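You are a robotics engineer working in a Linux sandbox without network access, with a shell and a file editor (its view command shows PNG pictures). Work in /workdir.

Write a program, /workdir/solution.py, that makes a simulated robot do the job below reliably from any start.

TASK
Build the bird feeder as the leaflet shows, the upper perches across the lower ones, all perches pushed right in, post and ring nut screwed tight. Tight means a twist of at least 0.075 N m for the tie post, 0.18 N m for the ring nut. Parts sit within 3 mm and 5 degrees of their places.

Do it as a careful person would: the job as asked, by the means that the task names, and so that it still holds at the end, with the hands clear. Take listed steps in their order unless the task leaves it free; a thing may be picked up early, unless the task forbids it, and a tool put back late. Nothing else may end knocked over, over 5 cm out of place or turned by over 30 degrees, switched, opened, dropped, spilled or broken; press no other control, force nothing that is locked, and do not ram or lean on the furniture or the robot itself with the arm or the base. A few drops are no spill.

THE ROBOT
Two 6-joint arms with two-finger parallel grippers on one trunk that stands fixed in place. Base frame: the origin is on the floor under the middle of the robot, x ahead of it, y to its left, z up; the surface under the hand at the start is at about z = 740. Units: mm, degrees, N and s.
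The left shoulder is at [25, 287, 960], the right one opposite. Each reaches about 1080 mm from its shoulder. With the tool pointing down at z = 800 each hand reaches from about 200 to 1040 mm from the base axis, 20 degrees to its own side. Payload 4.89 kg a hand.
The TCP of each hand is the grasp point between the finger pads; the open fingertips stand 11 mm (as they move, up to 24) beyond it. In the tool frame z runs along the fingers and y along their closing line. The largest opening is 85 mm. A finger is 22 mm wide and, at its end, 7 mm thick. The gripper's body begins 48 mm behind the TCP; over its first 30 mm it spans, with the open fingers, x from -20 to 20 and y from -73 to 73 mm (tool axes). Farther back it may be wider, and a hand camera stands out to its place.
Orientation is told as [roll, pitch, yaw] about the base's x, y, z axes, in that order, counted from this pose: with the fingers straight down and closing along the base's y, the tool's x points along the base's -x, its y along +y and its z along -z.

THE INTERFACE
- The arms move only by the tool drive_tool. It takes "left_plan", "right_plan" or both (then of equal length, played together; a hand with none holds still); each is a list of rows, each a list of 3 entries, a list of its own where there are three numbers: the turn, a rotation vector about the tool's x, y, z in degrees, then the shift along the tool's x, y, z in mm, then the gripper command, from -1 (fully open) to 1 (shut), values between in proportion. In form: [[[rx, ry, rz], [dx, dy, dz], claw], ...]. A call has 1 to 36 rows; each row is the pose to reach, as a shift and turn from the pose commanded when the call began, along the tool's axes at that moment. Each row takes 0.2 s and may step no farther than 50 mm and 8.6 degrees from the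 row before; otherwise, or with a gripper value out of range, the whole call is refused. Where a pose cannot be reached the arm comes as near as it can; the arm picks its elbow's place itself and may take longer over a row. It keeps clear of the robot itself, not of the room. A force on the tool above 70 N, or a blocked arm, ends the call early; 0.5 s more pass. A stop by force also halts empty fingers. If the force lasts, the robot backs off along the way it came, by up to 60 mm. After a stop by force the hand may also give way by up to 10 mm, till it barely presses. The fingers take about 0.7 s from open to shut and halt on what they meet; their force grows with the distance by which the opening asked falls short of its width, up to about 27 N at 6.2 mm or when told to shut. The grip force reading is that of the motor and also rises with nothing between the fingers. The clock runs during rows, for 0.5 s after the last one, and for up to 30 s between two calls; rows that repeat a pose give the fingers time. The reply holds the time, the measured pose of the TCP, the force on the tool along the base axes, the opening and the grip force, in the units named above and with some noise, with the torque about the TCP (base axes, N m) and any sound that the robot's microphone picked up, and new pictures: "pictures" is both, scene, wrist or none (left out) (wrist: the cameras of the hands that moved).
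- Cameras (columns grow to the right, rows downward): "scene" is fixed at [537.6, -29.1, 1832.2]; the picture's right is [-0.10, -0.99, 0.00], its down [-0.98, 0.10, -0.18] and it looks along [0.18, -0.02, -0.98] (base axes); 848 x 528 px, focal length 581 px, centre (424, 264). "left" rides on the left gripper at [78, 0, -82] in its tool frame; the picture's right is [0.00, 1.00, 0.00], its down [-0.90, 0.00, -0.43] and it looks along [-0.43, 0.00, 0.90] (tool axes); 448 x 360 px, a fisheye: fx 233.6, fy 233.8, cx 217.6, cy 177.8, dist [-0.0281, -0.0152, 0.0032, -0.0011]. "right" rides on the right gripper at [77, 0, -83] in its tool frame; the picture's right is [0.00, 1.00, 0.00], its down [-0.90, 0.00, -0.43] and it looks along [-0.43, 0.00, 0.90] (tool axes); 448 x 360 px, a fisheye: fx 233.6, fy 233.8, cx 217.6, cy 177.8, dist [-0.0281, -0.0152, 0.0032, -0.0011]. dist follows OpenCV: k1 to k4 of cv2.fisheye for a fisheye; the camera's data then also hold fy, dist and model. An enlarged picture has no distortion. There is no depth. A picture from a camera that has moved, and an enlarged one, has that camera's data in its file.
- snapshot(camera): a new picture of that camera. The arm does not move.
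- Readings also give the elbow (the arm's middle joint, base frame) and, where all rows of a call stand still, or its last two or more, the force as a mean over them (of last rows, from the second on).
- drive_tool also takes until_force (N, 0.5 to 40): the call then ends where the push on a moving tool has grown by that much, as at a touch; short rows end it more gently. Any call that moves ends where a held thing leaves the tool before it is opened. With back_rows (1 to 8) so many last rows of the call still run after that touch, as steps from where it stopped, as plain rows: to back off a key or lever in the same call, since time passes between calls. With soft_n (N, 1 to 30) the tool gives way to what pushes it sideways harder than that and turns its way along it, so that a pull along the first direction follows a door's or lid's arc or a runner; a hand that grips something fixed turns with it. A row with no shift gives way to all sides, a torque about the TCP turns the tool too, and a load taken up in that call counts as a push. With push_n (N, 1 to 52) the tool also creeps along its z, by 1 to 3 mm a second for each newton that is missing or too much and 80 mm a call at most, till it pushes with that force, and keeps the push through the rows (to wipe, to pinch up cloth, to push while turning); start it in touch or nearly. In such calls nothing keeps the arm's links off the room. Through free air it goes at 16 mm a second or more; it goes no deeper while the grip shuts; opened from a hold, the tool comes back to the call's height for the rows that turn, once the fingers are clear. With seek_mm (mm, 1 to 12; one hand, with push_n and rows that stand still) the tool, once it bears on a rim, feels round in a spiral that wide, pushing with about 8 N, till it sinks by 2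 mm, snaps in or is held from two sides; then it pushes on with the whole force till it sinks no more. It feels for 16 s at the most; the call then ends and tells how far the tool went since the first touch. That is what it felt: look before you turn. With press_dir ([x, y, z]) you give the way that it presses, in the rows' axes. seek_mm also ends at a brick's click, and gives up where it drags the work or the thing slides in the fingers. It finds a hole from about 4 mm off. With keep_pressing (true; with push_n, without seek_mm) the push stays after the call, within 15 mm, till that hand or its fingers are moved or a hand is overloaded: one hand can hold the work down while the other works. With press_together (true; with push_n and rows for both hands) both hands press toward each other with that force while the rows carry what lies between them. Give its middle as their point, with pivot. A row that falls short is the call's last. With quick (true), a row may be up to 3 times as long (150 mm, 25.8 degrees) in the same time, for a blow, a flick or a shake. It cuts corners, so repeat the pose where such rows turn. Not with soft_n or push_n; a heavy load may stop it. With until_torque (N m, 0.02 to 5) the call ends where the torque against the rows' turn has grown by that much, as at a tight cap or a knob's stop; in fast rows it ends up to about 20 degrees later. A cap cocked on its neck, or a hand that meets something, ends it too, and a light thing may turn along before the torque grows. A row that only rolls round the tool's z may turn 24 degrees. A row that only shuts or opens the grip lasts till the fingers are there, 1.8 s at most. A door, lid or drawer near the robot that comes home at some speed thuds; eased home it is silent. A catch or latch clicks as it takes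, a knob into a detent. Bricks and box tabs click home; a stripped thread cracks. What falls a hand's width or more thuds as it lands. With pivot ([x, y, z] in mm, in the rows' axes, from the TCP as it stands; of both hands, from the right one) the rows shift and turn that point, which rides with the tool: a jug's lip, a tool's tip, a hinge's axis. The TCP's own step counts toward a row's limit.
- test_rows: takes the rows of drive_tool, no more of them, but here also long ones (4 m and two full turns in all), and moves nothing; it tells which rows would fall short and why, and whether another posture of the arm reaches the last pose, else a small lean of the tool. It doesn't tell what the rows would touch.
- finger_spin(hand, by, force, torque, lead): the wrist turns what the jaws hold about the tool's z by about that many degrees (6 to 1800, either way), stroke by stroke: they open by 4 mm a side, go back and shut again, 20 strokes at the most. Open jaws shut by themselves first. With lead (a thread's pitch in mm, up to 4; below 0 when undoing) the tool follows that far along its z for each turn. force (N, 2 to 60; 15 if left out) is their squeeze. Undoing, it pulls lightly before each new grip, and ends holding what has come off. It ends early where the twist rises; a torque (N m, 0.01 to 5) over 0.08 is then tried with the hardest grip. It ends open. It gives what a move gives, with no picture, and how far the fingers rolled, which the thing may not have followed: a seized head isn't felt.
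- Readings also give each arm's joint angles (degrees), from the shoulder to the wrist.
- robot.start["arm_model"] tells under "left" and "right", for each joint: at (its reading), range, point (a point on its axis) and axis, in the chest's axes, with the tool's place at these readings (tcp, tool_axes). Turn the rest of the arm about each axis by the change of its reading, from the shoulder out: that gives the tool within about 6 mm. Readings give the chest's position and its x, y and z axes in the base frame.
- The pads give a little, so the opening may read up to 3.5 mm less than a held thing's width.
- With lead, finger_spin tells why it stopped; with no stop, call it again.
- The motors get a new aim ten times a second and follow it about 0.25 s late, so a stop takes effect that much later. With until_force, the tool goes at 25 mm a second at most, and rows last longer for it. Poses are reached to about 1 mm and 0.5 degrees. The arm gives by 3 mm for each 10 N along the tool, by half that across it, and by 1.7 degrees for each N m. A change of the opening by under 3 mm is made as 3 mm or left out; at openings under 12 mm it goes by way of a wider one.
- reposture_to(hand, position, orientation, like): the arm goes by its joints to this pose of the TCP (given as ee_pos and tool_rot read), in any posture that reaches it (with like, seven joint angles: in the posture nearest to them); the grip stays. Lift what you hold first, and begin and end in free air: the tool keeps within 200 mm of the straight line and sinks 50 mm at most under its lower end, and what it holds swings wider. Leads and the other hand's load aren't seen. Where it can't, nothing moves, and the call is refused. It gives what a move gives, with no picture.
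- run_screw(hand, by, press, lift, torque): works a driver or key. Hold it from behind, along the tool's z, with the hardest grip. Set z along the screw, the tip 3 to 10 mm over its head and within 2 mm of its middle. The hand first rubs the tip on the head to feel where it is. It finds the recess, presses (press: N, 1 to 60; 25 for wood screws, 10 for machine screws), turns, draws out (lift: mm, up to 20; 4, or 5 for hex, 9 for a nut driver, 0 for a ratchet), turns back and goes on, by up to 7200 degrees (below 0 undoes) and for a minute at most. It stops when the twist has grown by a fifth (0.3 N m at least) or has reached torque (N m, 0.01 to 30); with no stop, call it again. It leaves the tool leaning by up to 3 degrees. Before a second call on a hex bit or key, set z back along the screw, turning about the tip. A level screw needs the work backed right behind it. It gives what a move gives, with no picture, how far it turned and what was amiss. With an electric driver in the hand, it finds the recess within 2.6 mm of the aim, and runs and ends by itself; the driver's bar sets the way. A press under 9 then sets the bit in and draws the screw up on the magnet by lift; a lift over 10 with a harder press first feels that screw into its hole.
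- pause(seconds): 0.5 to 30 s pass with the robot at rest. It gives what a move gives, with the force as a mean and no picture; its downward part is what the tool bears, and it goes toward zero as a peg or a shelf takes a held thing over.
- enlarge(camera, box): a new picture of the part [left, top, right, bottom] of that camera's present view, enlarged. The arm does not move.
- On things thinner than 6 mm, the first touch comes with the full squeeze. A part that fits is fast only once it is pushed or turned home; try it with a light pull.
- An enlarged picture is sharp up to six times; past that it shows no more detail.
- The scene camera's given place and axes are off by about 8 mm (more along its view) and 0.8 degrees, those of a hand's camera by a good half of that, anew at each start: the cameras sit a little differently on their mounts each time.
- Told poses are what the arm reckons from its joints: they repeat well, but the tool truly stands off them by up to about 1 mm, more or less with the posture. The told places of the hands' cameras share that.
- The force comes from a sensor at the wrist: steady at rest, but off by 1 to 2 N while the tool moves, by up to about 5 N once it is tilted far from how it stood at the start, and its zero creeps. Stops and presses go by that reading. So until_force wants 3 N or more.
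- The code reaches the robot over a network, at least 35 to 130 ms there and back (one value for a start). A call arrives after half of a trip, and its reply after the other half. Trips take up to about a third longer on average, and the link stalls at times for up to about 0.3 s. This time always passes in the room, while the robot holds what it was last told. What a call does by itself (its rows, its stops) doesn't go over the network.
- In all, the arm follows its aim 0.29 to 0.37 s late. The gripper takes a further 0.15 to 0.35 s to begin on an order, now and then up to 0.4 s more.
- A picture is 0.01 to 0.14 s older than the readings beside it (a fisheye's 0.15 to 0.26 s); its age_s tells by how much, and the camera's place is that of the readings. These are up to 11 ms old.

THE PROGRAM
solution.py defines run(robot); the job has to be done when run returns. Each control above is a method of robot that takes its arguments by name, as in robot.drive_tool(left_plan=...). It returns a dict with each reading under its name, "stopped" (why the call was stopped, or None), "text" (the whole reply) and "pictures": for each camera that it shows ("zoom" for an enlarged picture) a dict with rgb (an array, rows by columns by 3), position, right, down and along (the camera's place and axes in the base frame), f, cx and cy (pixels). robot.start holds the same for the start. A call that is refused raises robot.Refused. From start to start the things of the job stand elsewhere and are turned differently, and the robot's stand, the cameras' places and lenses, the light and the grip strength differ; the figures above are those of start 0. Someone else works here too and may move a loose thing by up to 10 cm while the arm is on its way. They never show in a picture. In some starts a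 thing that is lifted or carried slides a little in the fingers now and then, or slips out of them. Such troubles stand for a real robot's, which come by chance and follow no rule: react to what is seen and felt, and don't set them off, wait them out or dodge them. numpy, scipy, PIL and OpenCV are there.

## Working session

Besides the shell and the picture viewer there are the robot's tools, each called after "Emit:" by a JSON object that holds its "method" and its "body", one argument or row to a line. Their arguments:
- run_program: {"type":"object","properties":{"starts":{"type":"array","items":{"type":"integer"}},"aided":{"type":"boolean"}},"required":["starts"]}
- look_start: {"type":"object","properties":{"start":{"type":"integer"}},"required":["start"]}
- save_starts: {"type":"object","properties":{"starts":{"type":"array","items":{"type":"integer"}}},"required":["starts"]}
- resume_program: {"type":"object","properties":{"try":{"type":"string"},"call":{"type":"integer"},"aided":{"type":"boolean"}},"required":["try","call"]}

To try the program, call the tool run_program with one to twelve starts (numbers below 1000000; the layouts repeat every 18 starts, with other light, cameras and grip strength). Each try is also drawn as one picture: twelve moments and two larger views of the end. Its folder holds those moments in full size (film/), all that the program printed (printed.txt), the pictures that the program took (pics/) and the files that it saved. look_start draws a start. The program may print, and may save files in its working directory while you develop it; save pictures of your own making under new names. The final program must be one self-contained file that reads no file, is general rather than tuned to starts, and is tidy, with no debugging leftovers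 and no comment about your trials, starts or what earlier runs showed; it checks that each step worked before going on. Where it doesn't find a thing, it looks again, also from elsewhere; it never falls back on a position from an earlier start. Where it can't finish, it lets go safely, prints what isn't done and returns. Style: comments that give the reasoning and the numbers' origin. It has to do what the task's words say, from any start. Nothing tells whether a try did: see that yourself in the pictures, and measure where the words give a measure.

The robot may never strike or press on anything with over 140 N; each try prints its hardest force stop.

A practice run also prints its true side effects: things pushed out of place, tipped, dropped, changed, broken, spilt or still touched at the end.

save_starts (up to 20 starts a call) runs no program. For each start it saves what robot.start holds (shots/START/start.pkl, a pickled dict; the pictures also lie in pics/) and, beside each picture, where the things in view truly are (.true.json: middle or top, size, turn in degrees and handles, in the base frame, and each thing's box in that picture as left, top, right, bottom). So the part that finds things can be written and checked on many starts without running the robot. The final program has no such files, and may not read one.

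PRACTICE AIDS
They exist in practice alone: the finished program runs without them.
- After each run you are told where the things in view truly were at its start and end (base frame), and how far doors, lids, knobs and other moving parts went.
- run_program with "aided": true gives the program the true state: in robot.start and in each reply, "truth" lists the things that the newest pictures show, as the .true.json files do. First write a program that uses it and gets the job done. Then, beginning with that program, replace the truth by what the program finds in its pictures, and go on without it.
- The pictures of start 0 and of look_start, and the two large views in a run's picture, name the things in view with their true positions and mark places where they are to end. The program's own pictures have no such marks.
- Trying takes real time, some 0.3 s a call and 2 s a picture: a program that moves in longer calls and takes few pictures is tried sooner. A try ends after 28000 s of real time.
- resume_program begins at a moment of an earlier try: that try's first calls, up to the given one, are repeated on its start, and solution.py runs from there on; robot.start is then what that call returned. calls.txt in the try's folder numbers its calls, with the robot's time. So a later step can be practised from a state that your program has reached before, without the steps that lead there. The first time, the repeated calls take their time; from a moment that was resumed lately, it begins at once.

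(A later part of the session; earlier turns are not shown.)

```bash
cd /workdir; cat src/g_hands.py
```

```text
# ------------------------------------------------------------------ handling
# The moves that every step is made of.

def from_above(height, width):
    """The one grasp that can spin a round part: along its axis, with the fingertips at that height on it."""
    return np.array([pose(DOWN, Z * (height + fingertip(width)))]), np.array([width]), np.zeros(1)


SPIN_GRASP = {POST: from_above(166, 13), NUT: from_above(3, 24)}


class Hands(Bench):
    def close_on(self, arm, tool, width):
        """From the standoff, goes in and shuts the jaws."""
        arm.open_to(width + OPEN)
        arm.move(tool @ shift(-Z * STANDOFF))
        if arm.feel(tool, 5, 5) > 2.5:
            self.shunned.append(tool)
            arm.move(tool @ shift(-Z * STANDOFF))
            raise Trouble("a finger met something on its way in")
        arm.grip(0)
        # The pads give, so the opening may read up to 3.5 mm under the width.
        if not width - 4.5 < arm.gap < width + 2:
            self.shunned.append(tool)
            shut = arm.gap
            self.let_go(arm, max(width, shut))
            raise Trouble(f"the jaws shut to {shut:.0f} mm on a part of {width:.0f} mm")
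        arm.width = arm.gap

    def let_go(self, arm, width=None):
        arm.load = arm.goal = None
        arm.open_to(min((width or arm.width) + OPEN, WIDEST))
        if self.steadying is arm:
            self.steadying = None
        arm.move(arm.tool @ shift(-Z * STANDOFF), 12)

    def wariness(self, tools):
        """A cost for grasps that are like one that went wrong."""
        return sum((4 * (farness(tools, tool) < .2) for tool in self.shunned), np.zeros(len(tools)))

    def reach_for(self, arm, plan_for, look):
        """Goes to the standoff of a plan, looks, and plans again, until what it sees from there bears the plan out.

        plan_for(extra) plans with a further cost for the tool's poses. Tells whether the hand has taken hold.
        """
        plan = plan_for(self.wariness)
        for looks in range(5):
            if plan is None:
                break
            standoff = plan[2][0] @ shift(-Z * STANDOFF)
            if looks and farness(arm.tool, standoff) < .4:
                self.close_on(arm, plan[2][0], plan[1])
                return True
            self.travel(arm, standoff)
            arm.open_to(plan[1] + OPEN)
            look()
            here = arm.tool @ shift(Z * STANDOFF)
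            plan = plan_for(lambda tools: self.wariness(tools) + np.minimum(farness(tools, here), 1) * (2 + 2 * looks))
        return False

    # -- loose parts

    def lying_site(self, arm, thing, extra):
        # What is threaded on the post has to rise over its tip.
        posts = [post for post in self.built(POST) if norm((post.middle - thing.middle)[:2]) < 15]
        rise = max([45] + [apply(post.pose, POST.shape.corners)[:, 2].max() + 15 - thing.lowest for post in posts])
        lift = [shift(Z * up) for up in np.linspace(0, rise, int(rise / 30) + 2)]
        floor = np.clip(thing.lowest, TABLE, TRAY)
        return Site([thing.pose @ S for S in thing.kind.alike], lift, self.room(arm, [thing]), floor, extra)

    def free_site(self, arm, kind, side, onward=None):
        """Free, flat places near one side of the feeder to lay a part down, best the way up that it is built in.

        onward(poses): what it will cost to go on from each.
        """
        table, grid, radius, lift = self.table, self.table.grid, kind.shape.radius, [shift(Z * up) for up in (0, 45)]
        holders = self.loose(HOLDER)
        if kind is POST and holders and arm.load and arm.load.pose[2, 2] > .9:
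            return Site([level(holders[0].pose) @ S for S in kind.alike], lift, self.room(arm, holders))
        flat = np.maximum(depth_in(table.bare), depth_in(~table.bare))
        points = np.vstack([thing.cloud[::4] for thing in self.things + self.cradles() if thing is not arm.load])
        apart = cKDTree(points[:, :2]).query(grid[..., :2], distance_upper_bound=radius + 90)[0]
        cost = norm(grid[..., :2] - self.dish.pose[:2, 3] - [20, 220 * side], axis=2) / 150 + np.maximum(radius + 90 - apart, 0) / 15
        # Farther out than 750 mm, an arm cannot lean its hand every way.
        cost += np.maximum(radius + 20 - flat, 0) / 4 + np.maximum(norm(grid[..., :2] - PAN[:2] * [1, side], axis=2) - 750, 0) / 30
        inside = (grid[..., 0] > table.front + radius + 30) & (grid[..., 0] < table.front + 400) & (grid[..., 1] < table.wall - 150)
        cost[~inside | (grid[..., 1] < table.end + 100) | (flat < .7 * radius) | (apart < radius + 12)] = np.inf
        # Without its holder the post would not stand.
        ups, poses, drops, bias = kind.ups[1:] if kind is POST else kind.ups, [], [], []
        for _ in range(4):
            cell = np.unravel_index(cost.argmin(), cost.shape)
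            for up in ups:
                lying = resting_poses(kind, up, TRAY)[0]
                for yaw, S in itertools.product(range(0, 360, 30), kind.alike[::6] if len(kind.alike) == ROUND else kind.alike):
                    poses.append(shift(grid[cell]) @ turn(Z * yaw) @ lying @ S)
                    drops.append(shift(Z * (TABLE - TRAY) * table.bare[cell]))
                    bias.append(cost[cell] + angle(up, Z) / 12)
            # The last resort for a load is to set it down as it hangs under the hand, and leave it to topple.
            for yaw in range(0, 360, 30) if arm.load else ():
                hanging = turn(Z * yaw) @ pose(DOWN) @ arm.hold
                poses.append(shift(grid[cell] + Z * (TRAY - apply(hanging, kind.shape.corners)[:, 2].min(initial=-26))) @ hanging)
                drops.append(shift(Z * (TABLE - TRAY) * table.bare[cell]))
                bias.append(cost[cell] + 40)
            cost[norm(grid - grid[cell], axis=2) < 90] = np.inf
        poses = np.array(poses)
        bias = np.array(bias) + (np.minimum(onward(poses), 25) if onward else 0)
        # If it is laid down once more, the way it lay before did not serve.
        bias += sum(5 * (farness(poses, pose(T[:3, :3] @ S[:3, :3]), np.inf) < .8) for T in self.laid for S in kind.alike[:4])
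        # A fingertip may touch down first; the part then sinks the last few mm when it is let go.
        return Site(np.array(drops) @ poses, lift, self.room(arm), TABLE - 7, None, bias)

    def take(self, kind, arms, site_for):
        """Takes the part of a kind, and by the arm, that suits site_for(arm) best; tells whether it did."""
        things = self.loose(kind)
        # One that lies on the feeder is in the way of any other.
        things = [thing for thing in things if self.is_on_feeder(thing)] or things
        best = (np.inf,)
        for arm in arms:
            site = site_for(arm)
            for thing in things:
                plan = choose(arm.side, grasps_of(kind), [self.lying_site(arm, thing, self.wariness), site], best[0] - .3)
                best = (plan[0], arm, thing, site) if plan else best
        if np.isinf(best[0]):
            return False
        _, arm, thing, site = best
        before, misgrips = thing.pose, len(self.shunned)
        try:
            if not self.reach_for(arm, lambda extra: choose(arm.side, grasps_of(kind), [self.lying_site(arm, thing, extra), site]),
                                  lambda: self.look_at_part(arm, thing)):
                # Seen from nearby it lies otherwise, so the choice is open again.
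                return not np.allclose(before, thing.pose, atol=1.5) and self.take(kind, arms, site_for)
        finally:
            self.mistaken += [(kind, thing.middle)] * (len(self.shunned) - misgrips)
        lift = self.lying_site(arm, thing, None).way[-1]
        self.things += self.cradles([thing])
        arm.load, thing.measured = thing, False
        arm.hold = arm.taken = inv(arm.tool) @ thing.pose
        arm.move(lift @ arm.tool, 8)
        return True

    def lay(self, arm, site=None):
        """Puts the load down at a free place."""
        plan = choose(arm.side, arm.grasp, [site or self.free_site(arm, arm.load.kind, arm.side)])
        if plan is None:
            raise Trouble(f"there is no place to put the {arm.load.kind.name} down")
        self.travel(arm, shift(Z * 45) @ plan[2][0])
        # It may be a tray's height lower than it looked.
        left = arm.feel(shift(Z * (TABLE - TRAY - 4)) @ plan[2][0], 4, 2.5)
        if arm.load.kind is POST and arm.load.pose[2, 2] > .9 and left > 22:
            arm.seek(-Z, 8, 8)  # it stands on its holder's rim
        self.laid.append(arm.load.pose)
        self.let_go(arm)

    def fetch(self, kind, arms, site_for):
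        """Gets a part into one of the given hands, held so that it suits site_for(arm); returns the arm and the plan.

        Both are None if a part first had to be sought, measured, or laid down in a better way.
        """
        def relay_site(arm):
            return self.free_site(arm, kind, arms[0].side, lambda poses: np.min(
                [handiness(hand.side, grasps_of(kind), site_for(hand), poses) for hand in arms], axis=0))

        steadying = self.steadying
        if not any(arm.load for arm in self.arms) and not self.take(kind, arms, site_for):
            self.free_feeder()
            if not self.loose(kind):
                self.scout(kind)
            # Seen from afar, a part may seem to lie worse than it does.
            rough = [thing for thing in self.loose(kind) if not thing.measured]
            for thing in rough:
                self.inspect(thing)
            if rough:
                return None, None
            if not self.take(kind, self.arms, relay_site):
                for thing in self.loose(kind):
                    self.reject(thing)
                raise Trouble(f"no {kind.name} can be taken")
        arm = self.left if self.left.load else self.right
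        plan = self.steadying is steadying and arm in arms and arm.load.kind is kind and choose(arm.side, arm.grasp, [site_for(arm)])
        if plan:
            return arm, plan
        self.free_feeder()
        self.lay(arm, relay_site(arm) if arm.load.kind is kind else None)
        return None, None

    # -- the feeder as a whole

    def free_feeder(self):
        if self.steadying:
            self.let_go(self.steadying)

    def effort(self, arm, member, more=(), cost=None):
        """The cost of the best hold on one of the feeder's parts."""
        site = Site([member.pose @ S for S in member.kind.alike], [np.eye(4)], self.room(arm, [member], more), TABLE, cost)
        return (choose(arm.side, grasps_of(member.kind), [site]) or [np.inf])[0]

    def hold_feeder(self, arm, member, grasps, way=lambda dish: [np.eye(4)], more=(), cost=lambda tools: 0):
        """Takes hold of one of the feeder's parts, so as to allow the motions way(the dish's pose)."""
        def plan_for(extra):
            moves = way(self.dish.pose)
            room = self.room(arm, self.built() if len(moves) > 1 else [member], more)
            site = Site([member.pose @ S for S in member.kind.alike], moves, room, TABLE, lambda tools: extra(tools) + cost(tools))
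            return choose(arm.side, grasps, [site])

        if arm.load:
            self.lay(arm)
        if not self.reach_for(arm, plan_for, lambda: self.find_feeder(arm)):
            raise Trouble(f"there is no safe way to take hold of the {member.kind.name}")

    def move_feeder(self, member, grasps, yaw):
        """Carries the feeder, just clear of what is in its way, to its place (or back there) and to a heading."""
        points = np.vstack([thing.cloud for thing in self.things + self.cradles() if thing.home is None])
        passed = cKDTree(np.linspace(self.dish.pose[:2, 3], self.place, 20)).query(points[:, :2])[0] < 100
        lift = points[passed, 2].max(initial=TRAY) + 8 - TABLE  # the arm sags by up to 3 mm under its weight

        def way(dish):
            # A half turn goes clockwise, so that it could only tighten the thread that it is turned by.
            swing = (yaw - six(level(dish))[5] + 225) % 360 - 225
            moves = [shift(share * (np.r_[self.place, 0] - dish[:3, 3] * [1, 1, 0])) @ about(shift(dish[:3, 3]), turn(Z * swing * share))
                     for share in np.linspace(0, 1, 7)]
            return [np.eye(4)] + [shift(Z * lift) @ move for move in moves] + moves[-1:]

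        arm = self.nearer_arm(self.dish.middle)
        self.hold_feeder(arm, member, grasps, way)
        hold, poses = inv(arm.tool) @ self.dish.pose, [move @ arm.tool for move in way(self.dish.pose)]
        steps = [A @ motion(six(inv(A) @ B) * share) for A, B in zip(poses[1:-2], poses[2:-1]) for share in np.arange(1, 6) / 5]
        member.done = False  # if the feeder is not seen to have followed, that thread has to be tightened again
        try:
            arm.follow(arm.line(poses[1], 5))
            arm.follow(steps)
        finally:
            arm.feel(shift(Z * (poses[0][2, 3] - 1 - arm.tool[2, 3])) @ arm.tool, 4, 2.5)
            self.set_feeder(on_table(arm.tool @ hold))
            self.let_go(arm)
        self.find_feeder(arm)
        member.done = True

    def face(self, direction, side):
        """Turns the feeder by its post (or nut) until a direction, given in the dish's axes, points at an arm's side."""
        if angle(self.dish.pose[:3, :3] @ direction, Y * side) > 12:
            self.free_feeder()
            top = (self.built(NUT) or self.built(POST))[0]
            self.move_feeder(top, SPIN_GRASP[top.kind], 90 * side - np.degrees(np.arctan2(direction[1], direction[0])))

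    def steady(self, members, more=(), height=None):
        """Has the left hand hold the feeder by one of the given parts, from its own side, and if need be near a height."""
        def cost(tools):
            pads = tools[:, 2, 3] + 10 * tools[:, 2, 2]
            return 3 * np.maximum(.6 + tools[:, 1, 2], 0) + (np.abs(pads - height) / 12 if height else 0)

        if self.steadying is None:
            member = min(members, key=lambda member: self.effort(self.left, member, more, cost))
            self.hold_feeder(self.left, member, grasps_of(member.kind), more=more, cost=cost)
            self.steadying = self.left
```

```bash
cd /workdir; cat src/h_job.py src/i_run.py
```

```text
# ------------------------------------------------------------------- the job
# Places are in the dish's axes, as the parts' sizes stack up.

POST_TOP, STOREY = 250, 88
THREAD = 4.5  # the post and the nut slide on till this far from home, and have to be turned from there
SAG = about(shift(X * -29), turn(Y * 2.7))  # a perch that is let go tips by its pin's play
TIGHT = {POST: .075, NUT: .18}  # N m, as the task asks


class Job(Hands):
    def __init__(self, robot):
        super().__init__(robot)
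        self.last_looks, self.minded = 0, False  # minded: all perches were seen to be right in after the last step

    def aim(self, arm, offset):
        """The tool's pose that has the held part at an offset from its goal."""
        return self.dish.pose @ shift(offset) @ arm.goal @ inv(arm.hold)

    def short_of(self, arm, out):
        """How far the held part still is from its goal, along the way out."""
        middle = arm.load.kind.shape.middle
        return float((apply(inv(self.dish.pose) @ arm.load.pose, middle) - apply(arm.goal, middle)) @ out)

    def bring(self, kind, homes, out, clear, arms):
        """Fetches a part and brings it clear mm out from one of its homes; returns the arm, or None if it had to be relaid."""
        homes = [home @ S for home in homes for S in kind.alike]

        def site_for(arm):
            way = [shift(self.dish.pose[:3, :3] @ out * d) for d in np.linspace(0, clear, int(clear / 30) + 2)]
            return Site([self.dish.pose @ home for home in homes], way, self.room(arm))

        arm, plan = self.fetch(kind, arms, site_for)
        if arm:
            arm.goal = homes[plan[3][0]]
            self.travel(arm, self.aim(arm, out * clear))
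            self.look_at_load(arm)
        return arm

    def push_in(self, arm, out, gate, seat, forces, host):
        """Moves the load home from gate mm out, where it meets its host; it is in once it is within seat mm.

        forces: the pushes to try in turn, once it has entered.
        """
        for tries in range(4):
            if tries:
                arm.feel(self.aim(arm, out * (gate + 5)), 10, 3)
                self.look_at_load(arm)
            self.look_at_feeder(arm, host, 1.5)
            arm.move(self.aim(arm, out * (gate + 3)))
            for force in forces:
                # The arm gives by 3 mm for each 10 N, so it aims that much and some more beyond the seat.
                arm.feel(self.aim(arm, out * -(2 + .4 * force)), force, 1.5)
                if tries and self.short_of(arm, out) > max(gate - 3, seat):
                    arm.seek(self.dish.pose[:3, :3] @ -out, 1 + tries, 10)
                left = self.short_of(arm, out)
                if out[2] > .5 and left < -3.2:
                    break  # it came down beside its host
                if left < seat:
                    return
                if left > gate - 3:
                    break  # it has not entered
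        raise Trouble(f"the {arm.load.kind.name} does not go home")

    def thread(self, arm, entry, gate):
        """Lowers the load over the post's tip, which it meets at most entry mm above its home, down to its host."""
        post = self.built(POST)[0]
        arm.move(self.aim(arm, Z * (entry + 5)))
        self.look_at_feeder(arm, post, 1.5, apply(post.pose, Z * 215), 30)
        arm.move(self.aim(arm, Z * (entry + 4)))
        if arm.feel(self.aim(arm, Z * (gate + 5)), 5, 5) > 2:
            arm.seek(-Z, 3, 8)
            if self.short_of(arm, Z) > gate + 7 and arm.feel(self.aim(arm, Z * (gate + 5)), 5, 5) > 2:
                raise Trouble(f"the {arm.load.kind.name} caught on the post")
        self.look_at_load(arm)

    def sound(self, arm):
        """Finds how far the post reaches out of the hand, by a touch on the dish's floor between the stud and the socket.

        The post mirrors what is round it, so that a picture hardly tells whether it has slid in the fingers.
        """
        beside = 14 * unit(arm.tool[:3, 1] @ self.dish.pose[:3, :3] * [1, 1, 0])
        arm.move(self.aim(arm, beside + Z * self.short_of(arm, Z)))
        arm.feel(self.aim(arm, beside - Z * 25), 4, 3)
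        arm.load.pose = shift(-Z * (self.short_of(arm, Z) + THREAD)) @ arm.load.pose
        arm.hold = arm.taken = inv(arm.tool) @ arm.load.pose
        arm.move(self.aim(arm, beside + Z * 15), 8)
        self.look_at_load(arm)

    def build_in(self, arm):
        arm.load.home = arm.goal
        self.set_feeder(self.dish.pose)
        self.let_go(arm)

    def withdraw(self, arm, out, clear):
        """Takes the load out again the way it came; if it is stuck, it is left for the check to judge."""
        way = self.dish.pose[:3, :3] @ out * (clear - self.short_of(arm, out))
        if not arm.is_empty and arm.feel(shift(way) @ arm.tool, 12, 5) > 5:
            self.build_in(arm)

    def put_on(self, kind, homes, host, entry, gate, arms, seat=1.2):
        """Lowers a part onto the feeder. entry, gate: heights over home where it passes the post's tip, and meets its host."""
        clear = max(entry, gate) + (45 if kind is POST else 15)  # the post may have slid down unseen
        arm = self.bring(kind, homes, Z, clear, arms)
        if arm:
            self.find_feeder(arm)
            try:
                if kind is POST:
                    self.sound(arm)
                if entry > gate:
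                    self.thread(arm, entry, gate)
                self.push_in(arm, Z, gate, seat, (8,) if kind in TIGHT else (8, 20, 35), host)
            except Trouble:
                self.withdraw(arm, Z, clear)
                raise
            self.build_in(arm)
        return arm

    def amiss(self, arm, thing, out, limit=2.4):
        """Looks at a part that was let go. None if it sits at home; else its pose, askew or more than limit mm out."""
        shape = thing.kind.shape
        for looks in range(3):
            if looks or arm is None:
                self.free_feeder()
                arm = arm or self.nearer_arm(thing.middle)
                views = np.vstack([self.views_of(arm, thing.middle, distance) for distance in (190, 260, 330)])
                if not len(views):
                    raise Trouble(f"the {thing.kind.name} cannot be viewed")
                # Best is a new view, from nearby, square to the way out, and with nothing in between.
                sights = (views @ arm.camera)[:, :3, 3] - thing.middle
                cost = np.abs(np.minimum(farness(views, arm.tool), 3) - 1.5) + norm(sights, axis=1) / 150
                cost += 6 * np.abs(unit(sights) @ self.dish.pose[:3, :3] @ out) + [8 * self.hidden(thing, sight) for sight in sights]
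                self.travel(arm, views[cost.argmin()])
            self.find_feeder(arm)
            # The post's height shows only at its upper end.
            spot = apply(thing.pose, Z * 205) if thing.kind is POST else thing.middle
            picture = arm.picture(spot, min(shape.radius, 70) + 12)
            frame = pose(self.dish.pose[:3, :3], spot)
            play = [1.5 if thing.kind is PERCH else .5] * 3
            home, along, askew = (self.refit(picture, thing, sigma, frame, [arm]) for sigma in (
                np.r_[.6, .6, .6, play], np.r_[.6 + 3 * np.abs(out), play], [3, 3, 5, 5, 5, 5 + 5 * looks]))
            # A fit with more freedom always scores a little higher, so it has to win clearly. A perch cannot sit askew.
            if askew.score > max(home.score, along.score, LIKELY) + .08 and thing.kind is not PERCH:
                return None if near_alike(thing.kind, askew.pose, thing.pose, limit, 4) else askew.pose
            best = along if along.score > home.score + .02 else home
            if best.holds:
                return best.pose if (apply(best.pose, shape.middle) - thing.middle) @ frame[:3, :3] @ out > limit else None
        self.lose(thing)
        raise Trouble(f"the {thing.kind.name} is not in its place")

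    def unchecked(self, kind):
        return next((thing for thing in self.built(kind) if not thing.done), None)

    def fit(self, kind, *how):
        """Puts a part on, as put_on does, and makes sure that it has gone right down. If not, it counts as loose again."""
        arm = None if self.unchecked(kind) else self.put_on(kind, *how)
        thing = self.unchecked(kind)
        if thing:
            seen = self.amiss(arm, thing, Z)
            if seen is not None:
                thing.home, thing.pose = None, seen
                raise Trouble(f"the {kind.name} does not sit right")
            thing.done = True

    def screw_on(self, kind, home, host, gate, handles):
        """Sets a part on its thread and spins it tight, while the left hand keeps the feeder from turning along.

        It meets the thread gate mm above home, and slides on it to within THREAD mm.
        """
        arm, at, grasp = self.right, self.dish.pose @ home, SPIN_GRASP[kind]
        sweep = [arm_cloud(RIGHT, at @ turn(Z * a) @ grasp[0][0], grasp[1][0] + OPEN)[::3] for a in range(0, 360, 30)]
        sweep.append(apply(at, kind.shape.skin))
        thing = self.unchecked(kind)
        if not thing:
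            if not any(other.kind is kind for other in self.things):
                self.scout(kind)  # first, as it may lie where the left hand is to go
            self.steady(handles, sweep)
            if not self.put_on(kind, [shift(Z * THREAD) @ home], host, 0, gate - THREAD, [arm], 3.7):
                return
        # Only that it stands there matters as yet.
        self.amiss(None if thing else arm, self.unchecked(kind), Z)
        thing = self.unchecked(kind)
        self.steady(handles, sweep)
        # The wrist starts in the middle of its range, to have room for long strokes.
        self.hold_feeder(arm, thing, grasp, cost=lambda tools: np.abs(joints_for(arm.side, tools)[:, 5]) / 30)
        tight = arm.tighten(TIGHT[kind])
        thing.home = home
        self.set_feeder(self.dish.pose)
        self.let_go(arm)
        # Its height tells a cocked thread from a tight one, and is best seen from the side.
        seen = self.amiss(None, thing, Z)
        if seen is not None:
            thing.home = shift(Z * (seen - thing.pose)[2, 3]) @ home
        if seen is not None or not tight:
            raise Trouble(f"the {kind.name} is not tight yet")
        thing.done = True

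    # -- the leaflet's steps

    def set_dish(self):
        """Step 1. The dish goes to bare table, square to the robot, as near to both arms as there is room for."""
        table = self.table
        points = np.vstack([thing.cloud for thing in self.things if thing is not self.dish])
        grid = table.grid[..., :2]
        own = np.abs(apply(inv(self.dish.pose), table.grid)[..., :2]).max(2) < 80
        before = table.front - grid[..., 0]
        # Its corners sweep a circle of 95 mm when it is turned, which may stand out over the table's edge.
        free = depth_in((table.bare | own | (before > -10)) & (before < 22))
        apart = cKDTree(points[::5, :2]).query(grid, distance_upper_bound=160)[0]
        cost = 8 * np.maximum(105 - np.minimum(free, apart), 0) + .1 * norm(grid - self.dish.pose[:2, 3], axis=2)
        # Parts that are left beside it need room for a finger, and what slips near it should not fall off the table.
        cost += 1.5 * np.maximum(140 - apart, 0) + .5 * np.maximum(130 + before, 0)
        # The right hand has to reach over the finished feeder to spin the nut, which it does up to 838 mm out.
        left, right = (norm(grid - PAN[:2] * [1, side], axis=2) for side in (LEFT, RIGHT))
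        cost += np.maximum(np.maximum(left, right + 20), 780) + 10 * np.maximum(right - 815, 0)
        self.place = grid[np.unravel_index(cost.argmin(), cost.shape)]
        self.move_feeder(self.dish, grasps_of(DISH), round(six(self.dish.pose)[5] / 90) * 90)

    def fit_post(self):
        """Step 2. The stud stands 12 mm high."""
        self.screw_on(POST, shift(Z * 16), self.dish, 12, [self.dish] + self.built(COLLAR))

    def fit_collar(self, storey):
        """Steps 3 and 7."""
        if storey == 0:
            homes, host = [shift(Z * 18) @ turn(Z * a) for a in (0, 90)], self.dish
        else:
            host = self.built(COLLAR)[0]
            homes = [shift(Z * STOREY) @ host.home @ turn(Z * 90)]
        self.fit(COLLAR, homes, host, POST_TOP - homes[0][2, 3], 8, self.arms)

    def open_side(self, kind, storey, side):
        """Turns a slotted wall that still lacks a part of this kind to an arm; returns its collar and its axes (x outward)."""
        collar = self.built(COLLAR)[storey]
        walls = [collar.home @ S for S in COLLAR.alike]
        taken = [thing.home[:3, 3] for thing in self.built(kind) if thing.done]
        walls = [W for W in walls if all(norm(place - apply(W, [45, 0, 30])) > 35 for place in taken)]
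        # Of two that are equally far round, it is the one that a clockwise turn brings there.
        wall = max(walls, key=lambda W: (self.dish.pose @ W)[:2, 0] @ [-.5, 1] * side)
        self.face(wall[:3, 0], side)
        return collar, wall

    def fit_port(self, storey):
        """Steps 4 and 8."""
        collar, wall = self.open_side(PORT, storey, LEFT)
        self.fit(PORT, [wall @ shift([33.17, 0, 41.55])], collar, 28, 28, [self.left])

    def fit_perch(self, storey):
        """Steps 5 and 9. The left hand holds the collar against the push."""
        collar, wall = self.open_side(PERCH, storey, RIGHT)
        arm, out, home = self.right, wall[:3, 0], wall @ shift([49, 0, 17.7])
        self.steady([collar], height=TABLE + home[2, 3])
        perch = self.unchecked(PERCH)
        if perch:
            self.hold_feeder(arm, perch, grasps_of(PERCH))
        elif self.bring(PERCH, [home], out, 30, [arm]):
            try:
                self.push_in(arm, out, 17, 2, (6, 14, 22), self.dish)
            except Trouble:
                self.withdraw(arm, out, 30)
                raise
        else:
            return
        # A push makes sure that it is right in; a firmer one if it was seen to stand out. From 30 N on the collar would tip.
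        arm.feel(shift(self.dish.pose[:3, :3] @ out * -25) @ arm.tool, 22 if perch else 12, 1.5)
        if perch:
            self.let_go(arm)
        else:
            arm.goal = home @ SAG
            self.build_in(arm)
        self.free_feeder()
        # This view is aslant and may be off by 2 mm, so that the firmer push counts for more; a last look follows.
        self.unchecked(PERCH).done = self.amiss(arm, self.unchecked(PERCH), out, 5 if perch else 2.4) is None

    def fit_tube(self, storey):
        """Steps 6 and 10."""
        host = self.built(COLLAR)[storey]
        home = shift(Z * 56) @ host.home
        self.fit(TUBE, [home], host, POST_TOP - home[2, 3], 8, self.arms)

    def fit_roof(self):
        """Step 11."""
        self.fit(ROOF, [shift(Z * 195)], self.dish, POST_TOP - 195, 7, self.arms[::-1], 2.5)

    def fit_washer(self):
        """Step 12."""
        self.fit(WASHER, [shift(Z * 231)], self.built(ROOF)[0], POST_TOP - 231, POST_TOP - 231, self.arms[::-1])

    def fit_nut(self):
        """Step 13."""
        self.screw_on(NUT, shift(Z * 240), self.built(WASHER)[0], POST_TOP - 240, self.built(COLLAR) + self.built(TUBE))

    def mind_perches(self):
        """The perches sit loosely, so that later work can shake one outward; its step is then open again."""
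        for perch in self.built(PERCH):
            # A square view is good to about a mm. What is left after another push may be that error.
            perch.done = self.amiss(None, perch, unit(perch.home[:3, 3] * [1, 1, 0]), 1.8 + .4 * self.last_looks) is None
        self.last_looks += 1
        self.minded = all(perch.done for perch in self.built(PERCH))

    def steps_left(self):
        """(name, action) of the steps that are still to do, in the leaflet's order."""
        steps = [(DISH, 0, self.set_dish), (POST, 0, self.fit_post)]
        for storey in (0, 1):
            steps += [(kind, storey, partial(action, storey)) for kind, action in (
                (COLLAR, self.fit_collar), (PORT, self.fit_port), (PORT, self.fit_port),
                (PERCH, self.fit_perch), (PERCH, self.fit_perch), (TUBE, self.fit_tube))]
        steps += [(ROOF, 1, self.fit_roof), (WASHER, 1, self.fit_washer), (NUT, 1, self.fit_nut)]
        left = [] if self.past else [("first look", self.first_look)]
        done = [(thing.kind, thing.home[2, 3] > STOREY) for thing in self.built() if thing.done]
        for k, (kind, storey, action) in enumerate(steps):
            if (kind, storey) in done:
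                done.remove((kind, storey))
            else:
                number = sum(step[0] is kind for step in steps[:k + 1])
                left.append((kind.name + (f" {number}" if kind.count > 1 else ""), action))
        return left + [("last look at the perches", self.mind_perches)] * (not self.minded)

    def recover(self):
        """After trouble: empties the hands and looks over the table again."""
        for arm in self.arms:
            arm.read(self.robot.pause(seconds=.5))
            if arm.load and arm.is_empty:
                if arm.goal is not None and norm((arm.load.pose - self.dish.pose @ arm.goal)[:2, 3]) < 20:
                    # It slipped over its place and may have fallen in; the check will tell.
                    self.build_in(arm)
                else:
                    self.lose(arm.load)
                    self.let_go(arm)
        self.free_feeder()
        for arm in self.arms:
            if arm.load:
                # Left in the hand it would be carried off the table, and a new grip may be a better one.
                self.lay(arm)
        if self.past:
            self.survey()

    def finish(self):
        """Leaves the hands empty and clear of the work."""
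        self.free_feeder()
        for arm in self.arms:
            if arm.load:
                arm.feel(shift(Z * (TABLE - arm.load.lowest)) @ arm.tool, 4, 5)
                self.let_go(arm)
        if self.table:
            for arm in self.arms:
                self.travel(arm, parking(arm))

    def work(self, rounds=14):
        """Does the next step; tells whether it got done in so many rounds."""
        name, troubled, self.laid, self.surveys = self.steps_left()[0][0], False, [], 0
        for _ in range(rounds):
            try:
                if troubled:
                    self.recover()
                troubled = False
                self.steps_left()[0][1]()
            except Exception as trouble:  # also a refused call, or a picture that the reckoning breaks down on
                print(f"{name}: {trouble}")
                troubled = True
            if name not in dict(self.steps_left()):
                return True
        return False
def run(robot):
    job = Job(robot)
    while job.steps_left() and job.work():
        pass
    try:
        job.finish()
    except Exception as trouble:
        print(f"clearing the hands: {trouble}")
    left = [name for name, _ in job.steps_left()]
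    print("Not done: " + ", ".join(left) if left else "The feeder is built.")
```

```bash
cd /workdir; cat src/f_bench.py
```

```text
# ----------------------------------------------------------------- the bench
# What lies where, and how that is found out.

def level(T):
    """A pose with its lean taken out."""
    return pose(rot(Z * np.degrees(np.arctan2(T[1, 0], T[0, 0]))), T[:3, 3])


def on_table(T):
    return shift(Z * (TABLE - T[2, 3])) @ level(T)


def parking(arm):
    """Before the table, out of the other arm's way."""
    return pose(DOWN, [350, 400 * arm.side, 980])


def farness(tools, target, mm=100):
    """A cost for poses: 1 for so many mm, and 1 for 60 degrees, from a target."""
    cosine = (np.einsum("...ij,ij", tools[..., :3, :3], target[:3, :3]) - 1) / 2
    return norm(tools[..., :3, 3] - target[:3, 3], axis=-1) / mm + np.degrees(np.arccos(np.clip(cosine, -1, 1))) / 60


class Bench:
    def __init__(self, robot):
        self.robot = robot
        self.left, self.right = self.arms = Arm(robot, LEFT), Arm(robot, RIGHT)
        self.things, self.dish, self.table = [], None, None
        self.place = None  # where on the table the feeder is built
        self.lookout = self.past = None  # from where the table was seen before the work began, and the pictures of that
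        self.surveys = 0
        self.steadying = None  # the arm that holds the feeder
        self.lost = {}  # for a kind, where one of its parts was before it went missing
        self.mistaken = []  # (kind, place) of what was taken for a part, and did not bear that out
        self.shunned = []  # tool poses at which taking hold went wrong
        self.laid = []  # poses in which the present step's part has been laid down

    def other(self, arm):
        return self.right if arm is self.left else self.left

    def nearer_arm(self, point):
        return self.left if point[1] > 0 else self.right

    def built(self, kind=None):
        """The feeder's parts, lowest first."""
        things = [thing for thing in self.things if thing.home is not None and kind in (None, thing.kind)]
        return sorted(things, key=lambda thing: thing.home[2, 3])

    def loose(self, kind):
        held = [arm.load for arm in self.arms]
        return [thing for thing in self.things if thing.kind is kind and thing.home is None and thing not in held]

    def is_on_feeder(self, thing):
        return np.abs(apply(inv(self.dish.pose), thing.middle)[:2]).max() < 64

    def cradles(self, things=None):
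        """The stretches of rack under the perches."""
        return [Thing(CRADLE, level(perch.pose)) for perch in self.loose(PERCH)
                if abs(perch.lowest - RACK_TOP) < 4.5 and perch in (things or self.things)]

    def holders(self, thing):
        """The holder that a thing stands in, as a list."""
        return [holder for holder in self.loose(HOLDER) if thing.kind is POST and near_alike(POST, holder.pose, thing.pose, 15, 15)]

    def sign_of(self, thing):
        """What a loose thing is measured by."""
        return Thing(FOOT, thing.pose) if self.holders(thing) else thing

    def relocate(self, thing, at):
        for moved in self.holders(thing) + [thing]:
            moved.pose = at

    def lose(self, thing):
        self.lost[thing.kind] = thing.middle
        self.things = [other for other in self.things if other not in [thing] + self.holders(thing)]

    def reject(self, thing):
        self.mistaken.append((thing.kind, thing.middle))
        self.lose(thing)

    def misled(self, kind, point):
        return sum(other is kind and norm((place - point)[:2]) < 15 for other, place in self.mistaken)

    def set_feeder(self, dish_pose):
        for thing in self.built():
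            thing.pose = dish_pose @ thing.home

    def room(self, arm, without=(), more=()):
        """The obstacles for an arm. Unless it holds the feeder, the other arm is parked before this one moves."""
        other = self.other(arm)
        clouds = [thing.cloud for thing in self.things + self.cradles() if thing is not arm.load and thing not in without]
        clouds.append(arm_cloud(other.side, other.tool if other is self.steadying else parking(other), other.gap))
        return Room(clouds + list(more), self.table)

    def travel(self, arm, target):
        other = self.other(arm)
        if other is not self.steadying and not other.is_at(parking(other), 15):
            clouds = [arm_cloud(arm.side, arm.tool, arm.gap)]
            other.follow(route(other, parking(other), self.room(other, more=clouds)))
        if not arm.is_at(target, 2):
            arm.follow(route(arm, target, self.room(arm)))

    # -- looking over the table

    def overviews(self, x, y):
        """A picture from each hand, held high over its half of the table with its camera at x and y, or -y.

        It begins 75 mm behind the camera. The scene camera is not used: it may look so flatly that parts hide each other.
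        """
        pictures, R = [], rot(-Y * 8) @ DOWN  # leaning out, so that the fingers do not hide the far parts
        for arm in self.arms:
            eye = np.array([min(x, 755), arm.side * y, 1220])  # the arms reach no farther at this height
            tool = pose(R, eye - R @ arm.camera[:3, 3])
            if self.table:
                self.travel(arm, tool)
            else:
                arm.move(tool, 40)  # from where the hands start this is upward, above all that stands on the table
            pictures.append(arm.overview())
        return pictures

    def take_stock(self, pictures, kinds):
        self.table = Table(pictures)
        self.things = [self.dish, Thing(LEAFLET, self.table.leaflet)]
        self.seek(pictures, kinds)

    def first_look(self):
        """Finds the dish and the tall things, learns how the hands' cameras really sit, and then finds the rest."""
        self.surveys += 1
        aside = 150 + 90 * (self.surveys % 2)  # a second attempt looks from elsewhere
        pictures = self.overviews(self.table.front + 45 if self.table else 590, aside)
        fits = find(pictures, DISH, 1, [], Table(pictures).holds)
        if not fits:
            raise Trouble("the dish is not to be seen")
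        self.dish = Thing(DISH, on_table(fits[0].pose))
        self.dish.home = np.eye(4)
        self.take_stock(pictures, [POST])
        left, right = (self.calibrate(arm) for arm in self.arms)
        apart = six(inv(left) @ right)
        if norm(apart) > 4:
            raise Trouble("the two hands' cameras disagree about the dish")
        self.dish.pose = on_table(left @ motion(apart / 2))
        self.lookout = self.table.front + 45, aside
        pictures = self.overviews(*self.lookout)
        self.take_stock(pictures, KINDS)
        self.past, self.surveys = [Picture(picture.rgb, picture.camera, picture.f, picture.centre) for picture in pictures], 1
        if any(len(self.loose(kind)) < kind.count for kind in KINDS):
            self.survey()

    def seek(self, pictures, kinds, patience=2):
        """Looks for those parts of the given kinds that are not accounted for; not where patience others proved false."""
        def within(kind, point, margin):
            return self.table.holds(point, margin) and self.misled(kind, point) < patience

        # The table's edge and the floor's tiles would pass for parts.
        pictures = [picture.beyond(self.table.front + 4) for picture in pictures]
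        for kind in kinds:
            for sought in (FOOT, POST) if kind is POST else (kind,):
                wanted = kind.count - sum(thing.kind is kind for thing in self.things)
                # A part may have fallen on the dish, and differs from it in colour.
                known = [(thing.kind.shape, thing.pose) for thing in self.things + self.cradles()
                         if thing is not self.dish or kind.colour == "green" or kind not in self.lost]
                for fit in find(pictures, sought, wanted, known, partial(within, kind), kind in self.lost) if wanted else ():
                    self.things += [Thing(kind, fit.pose)] + [Thing(HOLDER, fit.pose)] * (sought is FOOT)

    def survey(self):
        """Looks over the table again: keeps what is where it was, and seeks the rest.

        Every other time it looks from where the first look did, so that what has come to lie somewhere since stands out.
        """
        moved = [(0, 0), (85, -90), (0, 0), (85, 0), (0, 0), (15, -90)][self.surveys % 6]
        self.surveys += 1
        pictures = self.overviews(*np.add(self.lookout, moved))
        members = [(thing.kind.shape, thing.home) for thing in self.built() if not thing.kind.shape.clear]
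        feeder, at = Kind("feeder", 1, "green", Shape(members=members), turns(Z, 1), [Z], []), self.dish.pose
        fits = [locate(picture, feeder.shape, at, shift(at[:3, 3]), [5, 5, 2, .2, .2, 8], tries=24, keep=3) for picture in pictures]
        if not any(fit.holds for fit in fits):
            fits += find(pictures, feeder, 1, [], self.table.holds)
        fit = max(fits, key=lambda fit: fit.score)
        if fit.score < .2:
            raise Trouble("the feeder is not to be seen")
        self.set_feeder(on_table(fit.pose))
        for thing in [thing for kind in KINDS for thing in self.loose(kind) if not self.is_on_feeder(thing)]:
            seen = self.sign_of(thing)
            for picture in sorted(pictures, key=lambda picture: norm(picture.eye - seen.middle)):
                near = picture.around(seen.middle, seen.kind.shape.radius + 25)
                fit = self.refit(near, seen, [3, 3, 3, 2, 2, 2])
                if fit.score > LIKELY + .06 and self.misled(thing.kind, thing.middle) < 2:
                    # What was measured from nearby is known better than from here, unless it has been moved since.
                    if not (thing.measured and near_alike(thing.kind, thing.pose, fit.pose, 4, 8)):
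                        self.relocate(thing, fit.pose)
                        thing.measured = False
                elif fit.count > .5 * len(near.lines(seen.kind.shape, seen.pose)[0]):
                    self.lose(thing)
                else:
                    continue  # something else hides it from this side
                break
        if not any(moved):
            self.seek([picture.since(earlier) for picture, earlier in zip(pictures, self.past)], KINDS)
        self.seek(pictures, KINDS)

    def views_of(self, arm, point, distance):
        """The free and reachable tool poses that have a point in the middle of the hand camera's picture."""
        room, views = self.room(arm), []
        for yaw, tilt, roll in itertools.product(range(-100, 101, 25), (-15, 0, 20, 45), (-20, 0, 20)):
            R = rot(Z * yaw) @ rot(X * roll) @ rot(-Y * tilt) @ DOWN
            tool = pose(R, point - R @ apply(arm.camera, Z * distance))
            q = joints_for(arm.side, tool)
            if not np.isnan(q[0]) and min(room.hand_slack(tool, hand_boxes(0, WIDEST), 40), room.arm_slack(forward(arm.side, q)[1], 40)) > 39:
                views.append(tool)
        return np.array(views).reshape(-1, 4, 4)

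    def hidden(self, thing, sight):
        """The share of a thing that the feeder's other parts hide from an eye that stands off it by sight."""
        points, eye = thing.cloud[::len(thing.kind.shape.skin) // 60 + 1], thing.middle + sight
        return np.any([other.kind.shape.hides(apply(inv(other.pose), points), apply(inv(other.pose), eye))
                       for other in self.built() if other is not thing and not other.kind.shape.clear], axis=0).mean()

    def scout(self, kind):
        """Seeks a part with the hands' cameras, from where one went missing outward."""
        table, last = self.table, self.lost.setdefault(kind, self.dish.middle)
        spots = block(table.front + np.array([80, 220, 360]), np.arange(table.end + 70, table.wall, 140), (TRAY,))
        for spot in sorted(spots, key=lambda spot: norm((spot - last)[:2])):
            arm = self.nearer_arm(spot)
            views = self.views_of(arm, spot, 290)
            if len(views):
                self.travel(arm, views[(farness(views, arm.tool) - 8 * (views @ arm.camera)[:, 2, 2] ** 2).argmin()])
                self.seek([arm.picture(spot, 125).less(*arm.hand)], [kind], 3)
                if self.loose(kind):
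                    return
        self.mistaken.clear()  # what was given up may have been the part after all
        raise Trouble(f"a {kind.name} is not to be found")

    # -- looking closely

    def calibrate(self, arm):
        """Views the dish from five sides. The mount is right if all views agree; returns the dish's pose."""
        views = self.views_of(arm, self.dish.middle, 270)
        if len(views) < 5:
            raise Trouble(f"the {arm.name} arm cannot view the dish")
        views = views[views[:, 2, 2] < -.8] if (views[:, 2, 2] < -.8).sum() > 12 else views
        chosen = [views[farness(views, pose(DOWN, self.dish.middle)).argmin()]]
        while len(chosen) < 5:
            chosen.append(views[np.min([farness(views, tool) for tool in chosen], axis=0).argmax()])
        seen, dish = [], self.dish.pose
        for tool in sorted(chosen, key=lambda tool: joints_for(arm.side, tool)[5]):
            self.travel(arm, tool)
            doubt = 8 if seen else 14
            picture = arm.picture(dish[:3, 3], 100 + 2 * doubt)
            fit = locate(picture, DISH.shape, dish, shift(dish[:3, 3]), [doubt, doubt, 9, .7, .7, 1.5], [arm.hand], 60, 10)
            if fit.score < LIKELY:
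                raise Trouble("the dish is not where it was")
            dish = fit.pose
            seen.append((arm.tool, dish))
        flat = on_table(dish)

        def errors(x):
            # Told poses are good to about half a mm and 0.15 degrees, the mounts to 6 mm and 0.6 degrees.
            apart = [six(inv(flat @ motion(x[6:])) @ about(tool, motion(x[:6])) @ T) / [.5, .5, .5, .15, .15, .15] for tool, T in seen]
            return np.r_[np.ravel(apart), x[:6] / [6, 6, 6, .6, .6, .6], x[8:11] / [.5, .1, .1]]

        solved = least_squares(errors, np.zeros(12))
        if np.abs(solved.fun).max() > 6:
            raise Trouble(f"the {arm.name} camera's views of the dish disagree")
        arm.mount = motion(solved.x[:6]) @ arm.mount
        return flat @ motion(solved.x[6:])

    def refit(self, picture, thing, sigma, frame=None, hands=(), expected=None):
        """The Fit of a thing near its known (or another) pose, leaving out what other things and the hands hide."""
        shape, sight = thing.kind.shape, unit(thing.middle - picture.eye)
        expected = thing.pose if expected is None else expected
        blockers = [arm.hand for arm in self.arms if arm in hands or arm is self.steadying]
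        for other in self.things:
            aside = norm(np.cross(other.middle - thing.middle, sight))
            if other is not thing and not other.kind.shape.clear and aside < other.kind.shape.radius + shape.radius:
                if thing.kind is not FOOT or other.kind not in (POST, HOLDER):
                    blockers.append((other.kind.shape, other.pose))
        frame = shift(apply(expected, shape.middle)) if frame is None else frame
        roll = 0
        if thing.kind is NUT:
            # Gripping or spinning leaves its ring at any angle. That is allowed for in the fit, but not passed on.
            roll = six(inv(expected) @ locate(picture, shape, expected, expected, [2, 2, 2, 2, 2, 55], blockers).pose)[5]
        fit = locate(picture, shape, expected @ turn(Z * roll), frame, sigma, blockers, tries=16, keep=3)
        fit.pose = fit.pose @ turn(Z * -roll)
        return fit

    def settle(self, picture, thing, fit, hands):
        """One view tells little of a part's distance. If the part lies flat, the height of its floor tells the rest."""
        kind, shape, middle = thing.kind, thing.kind.shape, apply(fit.pose, thing.kind.shape.middle)
        ups = [fit.pose[:3, :3] @ up for up in kind.ups]
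        if kind in (PERCH, POST, WASHER):
            # A round part lies on any of its sides.
            axis = fit.pose[:3, 0 if kind is PERCH else 2]
            ups.append(unit(Z - axis * axis[2]))
        up = max(ups, key=lambda up: up[2])
        flat = about(shift(middle), turn(unit(np.cross(up, Z)) * angle(up, Z))) @ fit.pose
        lowest, sight, fits = apply(flat, shape.corners)[:, 2].min(), unit(middle - picture.eye), []
        floors = {FOOT: [TRAY], PERCH: [RACK_TOP, TRAY, TABLE]}.get(kind, [TRAY, TABLE])
        # A perch has few lines, and fits well at any distance.
        reach, least = (17, .7 * fit.score) if kind is PERCH else (7, .87 * fit.score)
        for floor in [TABLE + 3.8, TABLE + 15] if self.is_on_feeder(thing) else floors:  # the dish's floor and its rim
            if angle(up, Z) < max(5, 200 / shape.radius) and abs(floor - lowest) < reach:
                expected = shift(sight * (floor - lowest) / min(sight[2], -.3)) @ flat
                if DISH.shape.distance(apply(inv(self.dish.pose) @ expected, shape.skin)).min() > -1.2:
                    fits.append(self.refit(picture, thing, [2, 2, .3, .3, .3, 2], None, hands, expected))
        return max([other for other in fits if other.score > least], key=lambda other: other.score, default=fit)

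    def look_at_part(self, arm, thing):
        """Measures a loose part and its neighbours from nearby."""
        seen = self.sign_of(thing)
        kind, radius = seen.kind, seen.kind.shape.radius
        picture = arm.picture(seen.middle, radius + 15)
        fit = self.refit(picture, seen, [4, 4, 4, 4, 4, 4], hands=[arm])
        if kind in (PORT, NUT) or len(kind.ups) > 1 and fit.score < SURE:
            # From above, a small part's ways of lying are easily mixed up.
            known = [(other.kind.shape, other.pose) for other in self.things if other is not thing]
            rival = recognise(picture.beyond(self.table.front + 4), kind, kind.ups, thing.middle, known + [arm.hand])
            if rival and rival.merit > fit.score - .05 and not near_alike(kind, rival.pose, fit.pose, 3, 6):
                fit = max(fit, self.refit(picture, thing, [2] * 6, None, [arm], rival.pose), key=lambda fit: fit.score)
        settled = self.settle(picture, seen, fit, [arm])
        if kind is PERCH and settled.score < SURE:
            # So are a perch's ends.
            flipped = self.refit(picture, thing, [4] * 6, None, [arm], about(shift(thing.middle), turn(Z * 180)) @ thing.pose)
            settled = max(settled, self.settle(picture, thing, flipped, [arm]), key=lambda fit: fit.score)
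        # On bare wood a perch has faint edges, but its deeper colour shows.
        if not (fit.holds or settled.holds or kind is PERCH and settled.score > .18 and picture.coloured(kind, settled.pose, [])[0] > .65):
            self.reject(thing)
            raise Trouble(f"a {thing.kind.name} is not where it was")
        self.relocate(thing, settled.pose)
        thing.measured = True
        neighbours = [other for k in (ROOF, COLLAR, PORT, NUT, WASHER, TUBE) for other in self.loose(k) if other is not thing
                      and norm(other.middle - thing.middle) < min(radius, 45) + other.kind.shape.radius + 25]
        if neighbours and seen is thing:
            picture = arm.picture(thing.middle, 120)
            for other in neighbours:
                fit = self.refit(picture, other, [3, 3, 3, 2, 2, 2], hands=[arm])
                if fit.score > LIKELY and fit.count > 150 and not (other.measured and near_alike(other.kind, other.pose, fit.pose, 3, 6)):
                    other.pose = fit.pose

    def inspect(self, thing):
        """Goes to measure a loose part, from as steeply above it as there is room for."""
        arm = self.nearer_arm(thing.middle)
        views = self.views_of(arm, self.sign_of(thing).middle, 200)
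        thing.measured = True  # if there is no view of it, it is known as well as it will be
        if len(views):
            self.travel(arm, views[(farness(views, arm.tool) - 8 * (views @ arm.camera)[:, 2, 2] ** 2).argmin()])
            self.look_at_part(arm, thing)

    def look_at_feeder(self, arm, member, doubt, spot=None, radius=None):
        """Measures one of the feeder's parts (or just a spot of it) and moves the rest along; returns the Fit."""
        spot = member.middle if spot is None else spot
        picture = arm.picture(spot, (radius or member.kind.shape.radius) + 2 * doubt)
        fit = self.refit(picture, member, [doubt, doubt, 1.5, .4, .4, .7 * doubt], shift(spot), [arm])
        if fit.holds:
            self.set_feeder(fit.pose @ inv(member.home))
        return fit

    def find_feeder(self, arm):
        """Measures where the feeder stands by its dish, or by its roof where that hides most of the dish."""
        roofs = [roof for roof in self.built(ROOF) if roof.done]
        covered = roofs and self.hidden(self.dish, (arm.tool @ arm.camera)[:3, 3] - self.dish.middle) > .7
        fit = self.look_at_feeder(arm, roofs[0] if covered else self.dish, 3)
        # From some poses a hand hides it, and then the picture says nothing against it.
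        if fit.count > 120 and not fit.holds:
            raise Trouble("the feeder is not where it was")

    def look_at_load(self, arm):
        """Measures how the held part sits. The pads fix it along their closing line, and against all turns but one."""
        thing, pads = arm.load, arm.tool @ shift(Z * 12)
        # Of the post only the foot matters, and that is far from the pads.
        picture = arm.picture(*((thing.pose[:3, 3], 45) if thing.kind is POST else (thing.middle, thing.kind.shape.radius + 8)))
        fit = self.refit(picture, thing, [.6, .5, .6, .5, 1, .5], pads, [arm], arm.tool @ arm.taken)
        slid = self.refit(picture, thing, [1, .7, 1, 1, 3, 1] if thing.kind is POST else [5, .7, 5, 2, 8, 2], pads, [arm])
        if slid.holds and slid.score > fit.score + .04:
            fit, arm.taken = slid, inv(arm.tool) @ slid.pose
        # If it cannot be made out, it is taken to sit as it did; the moves that follow go by touch.
        if fit.holds:
            thing.pose, arm.hold = fit.pose, inv(arm.tool) @ fit.pose
```

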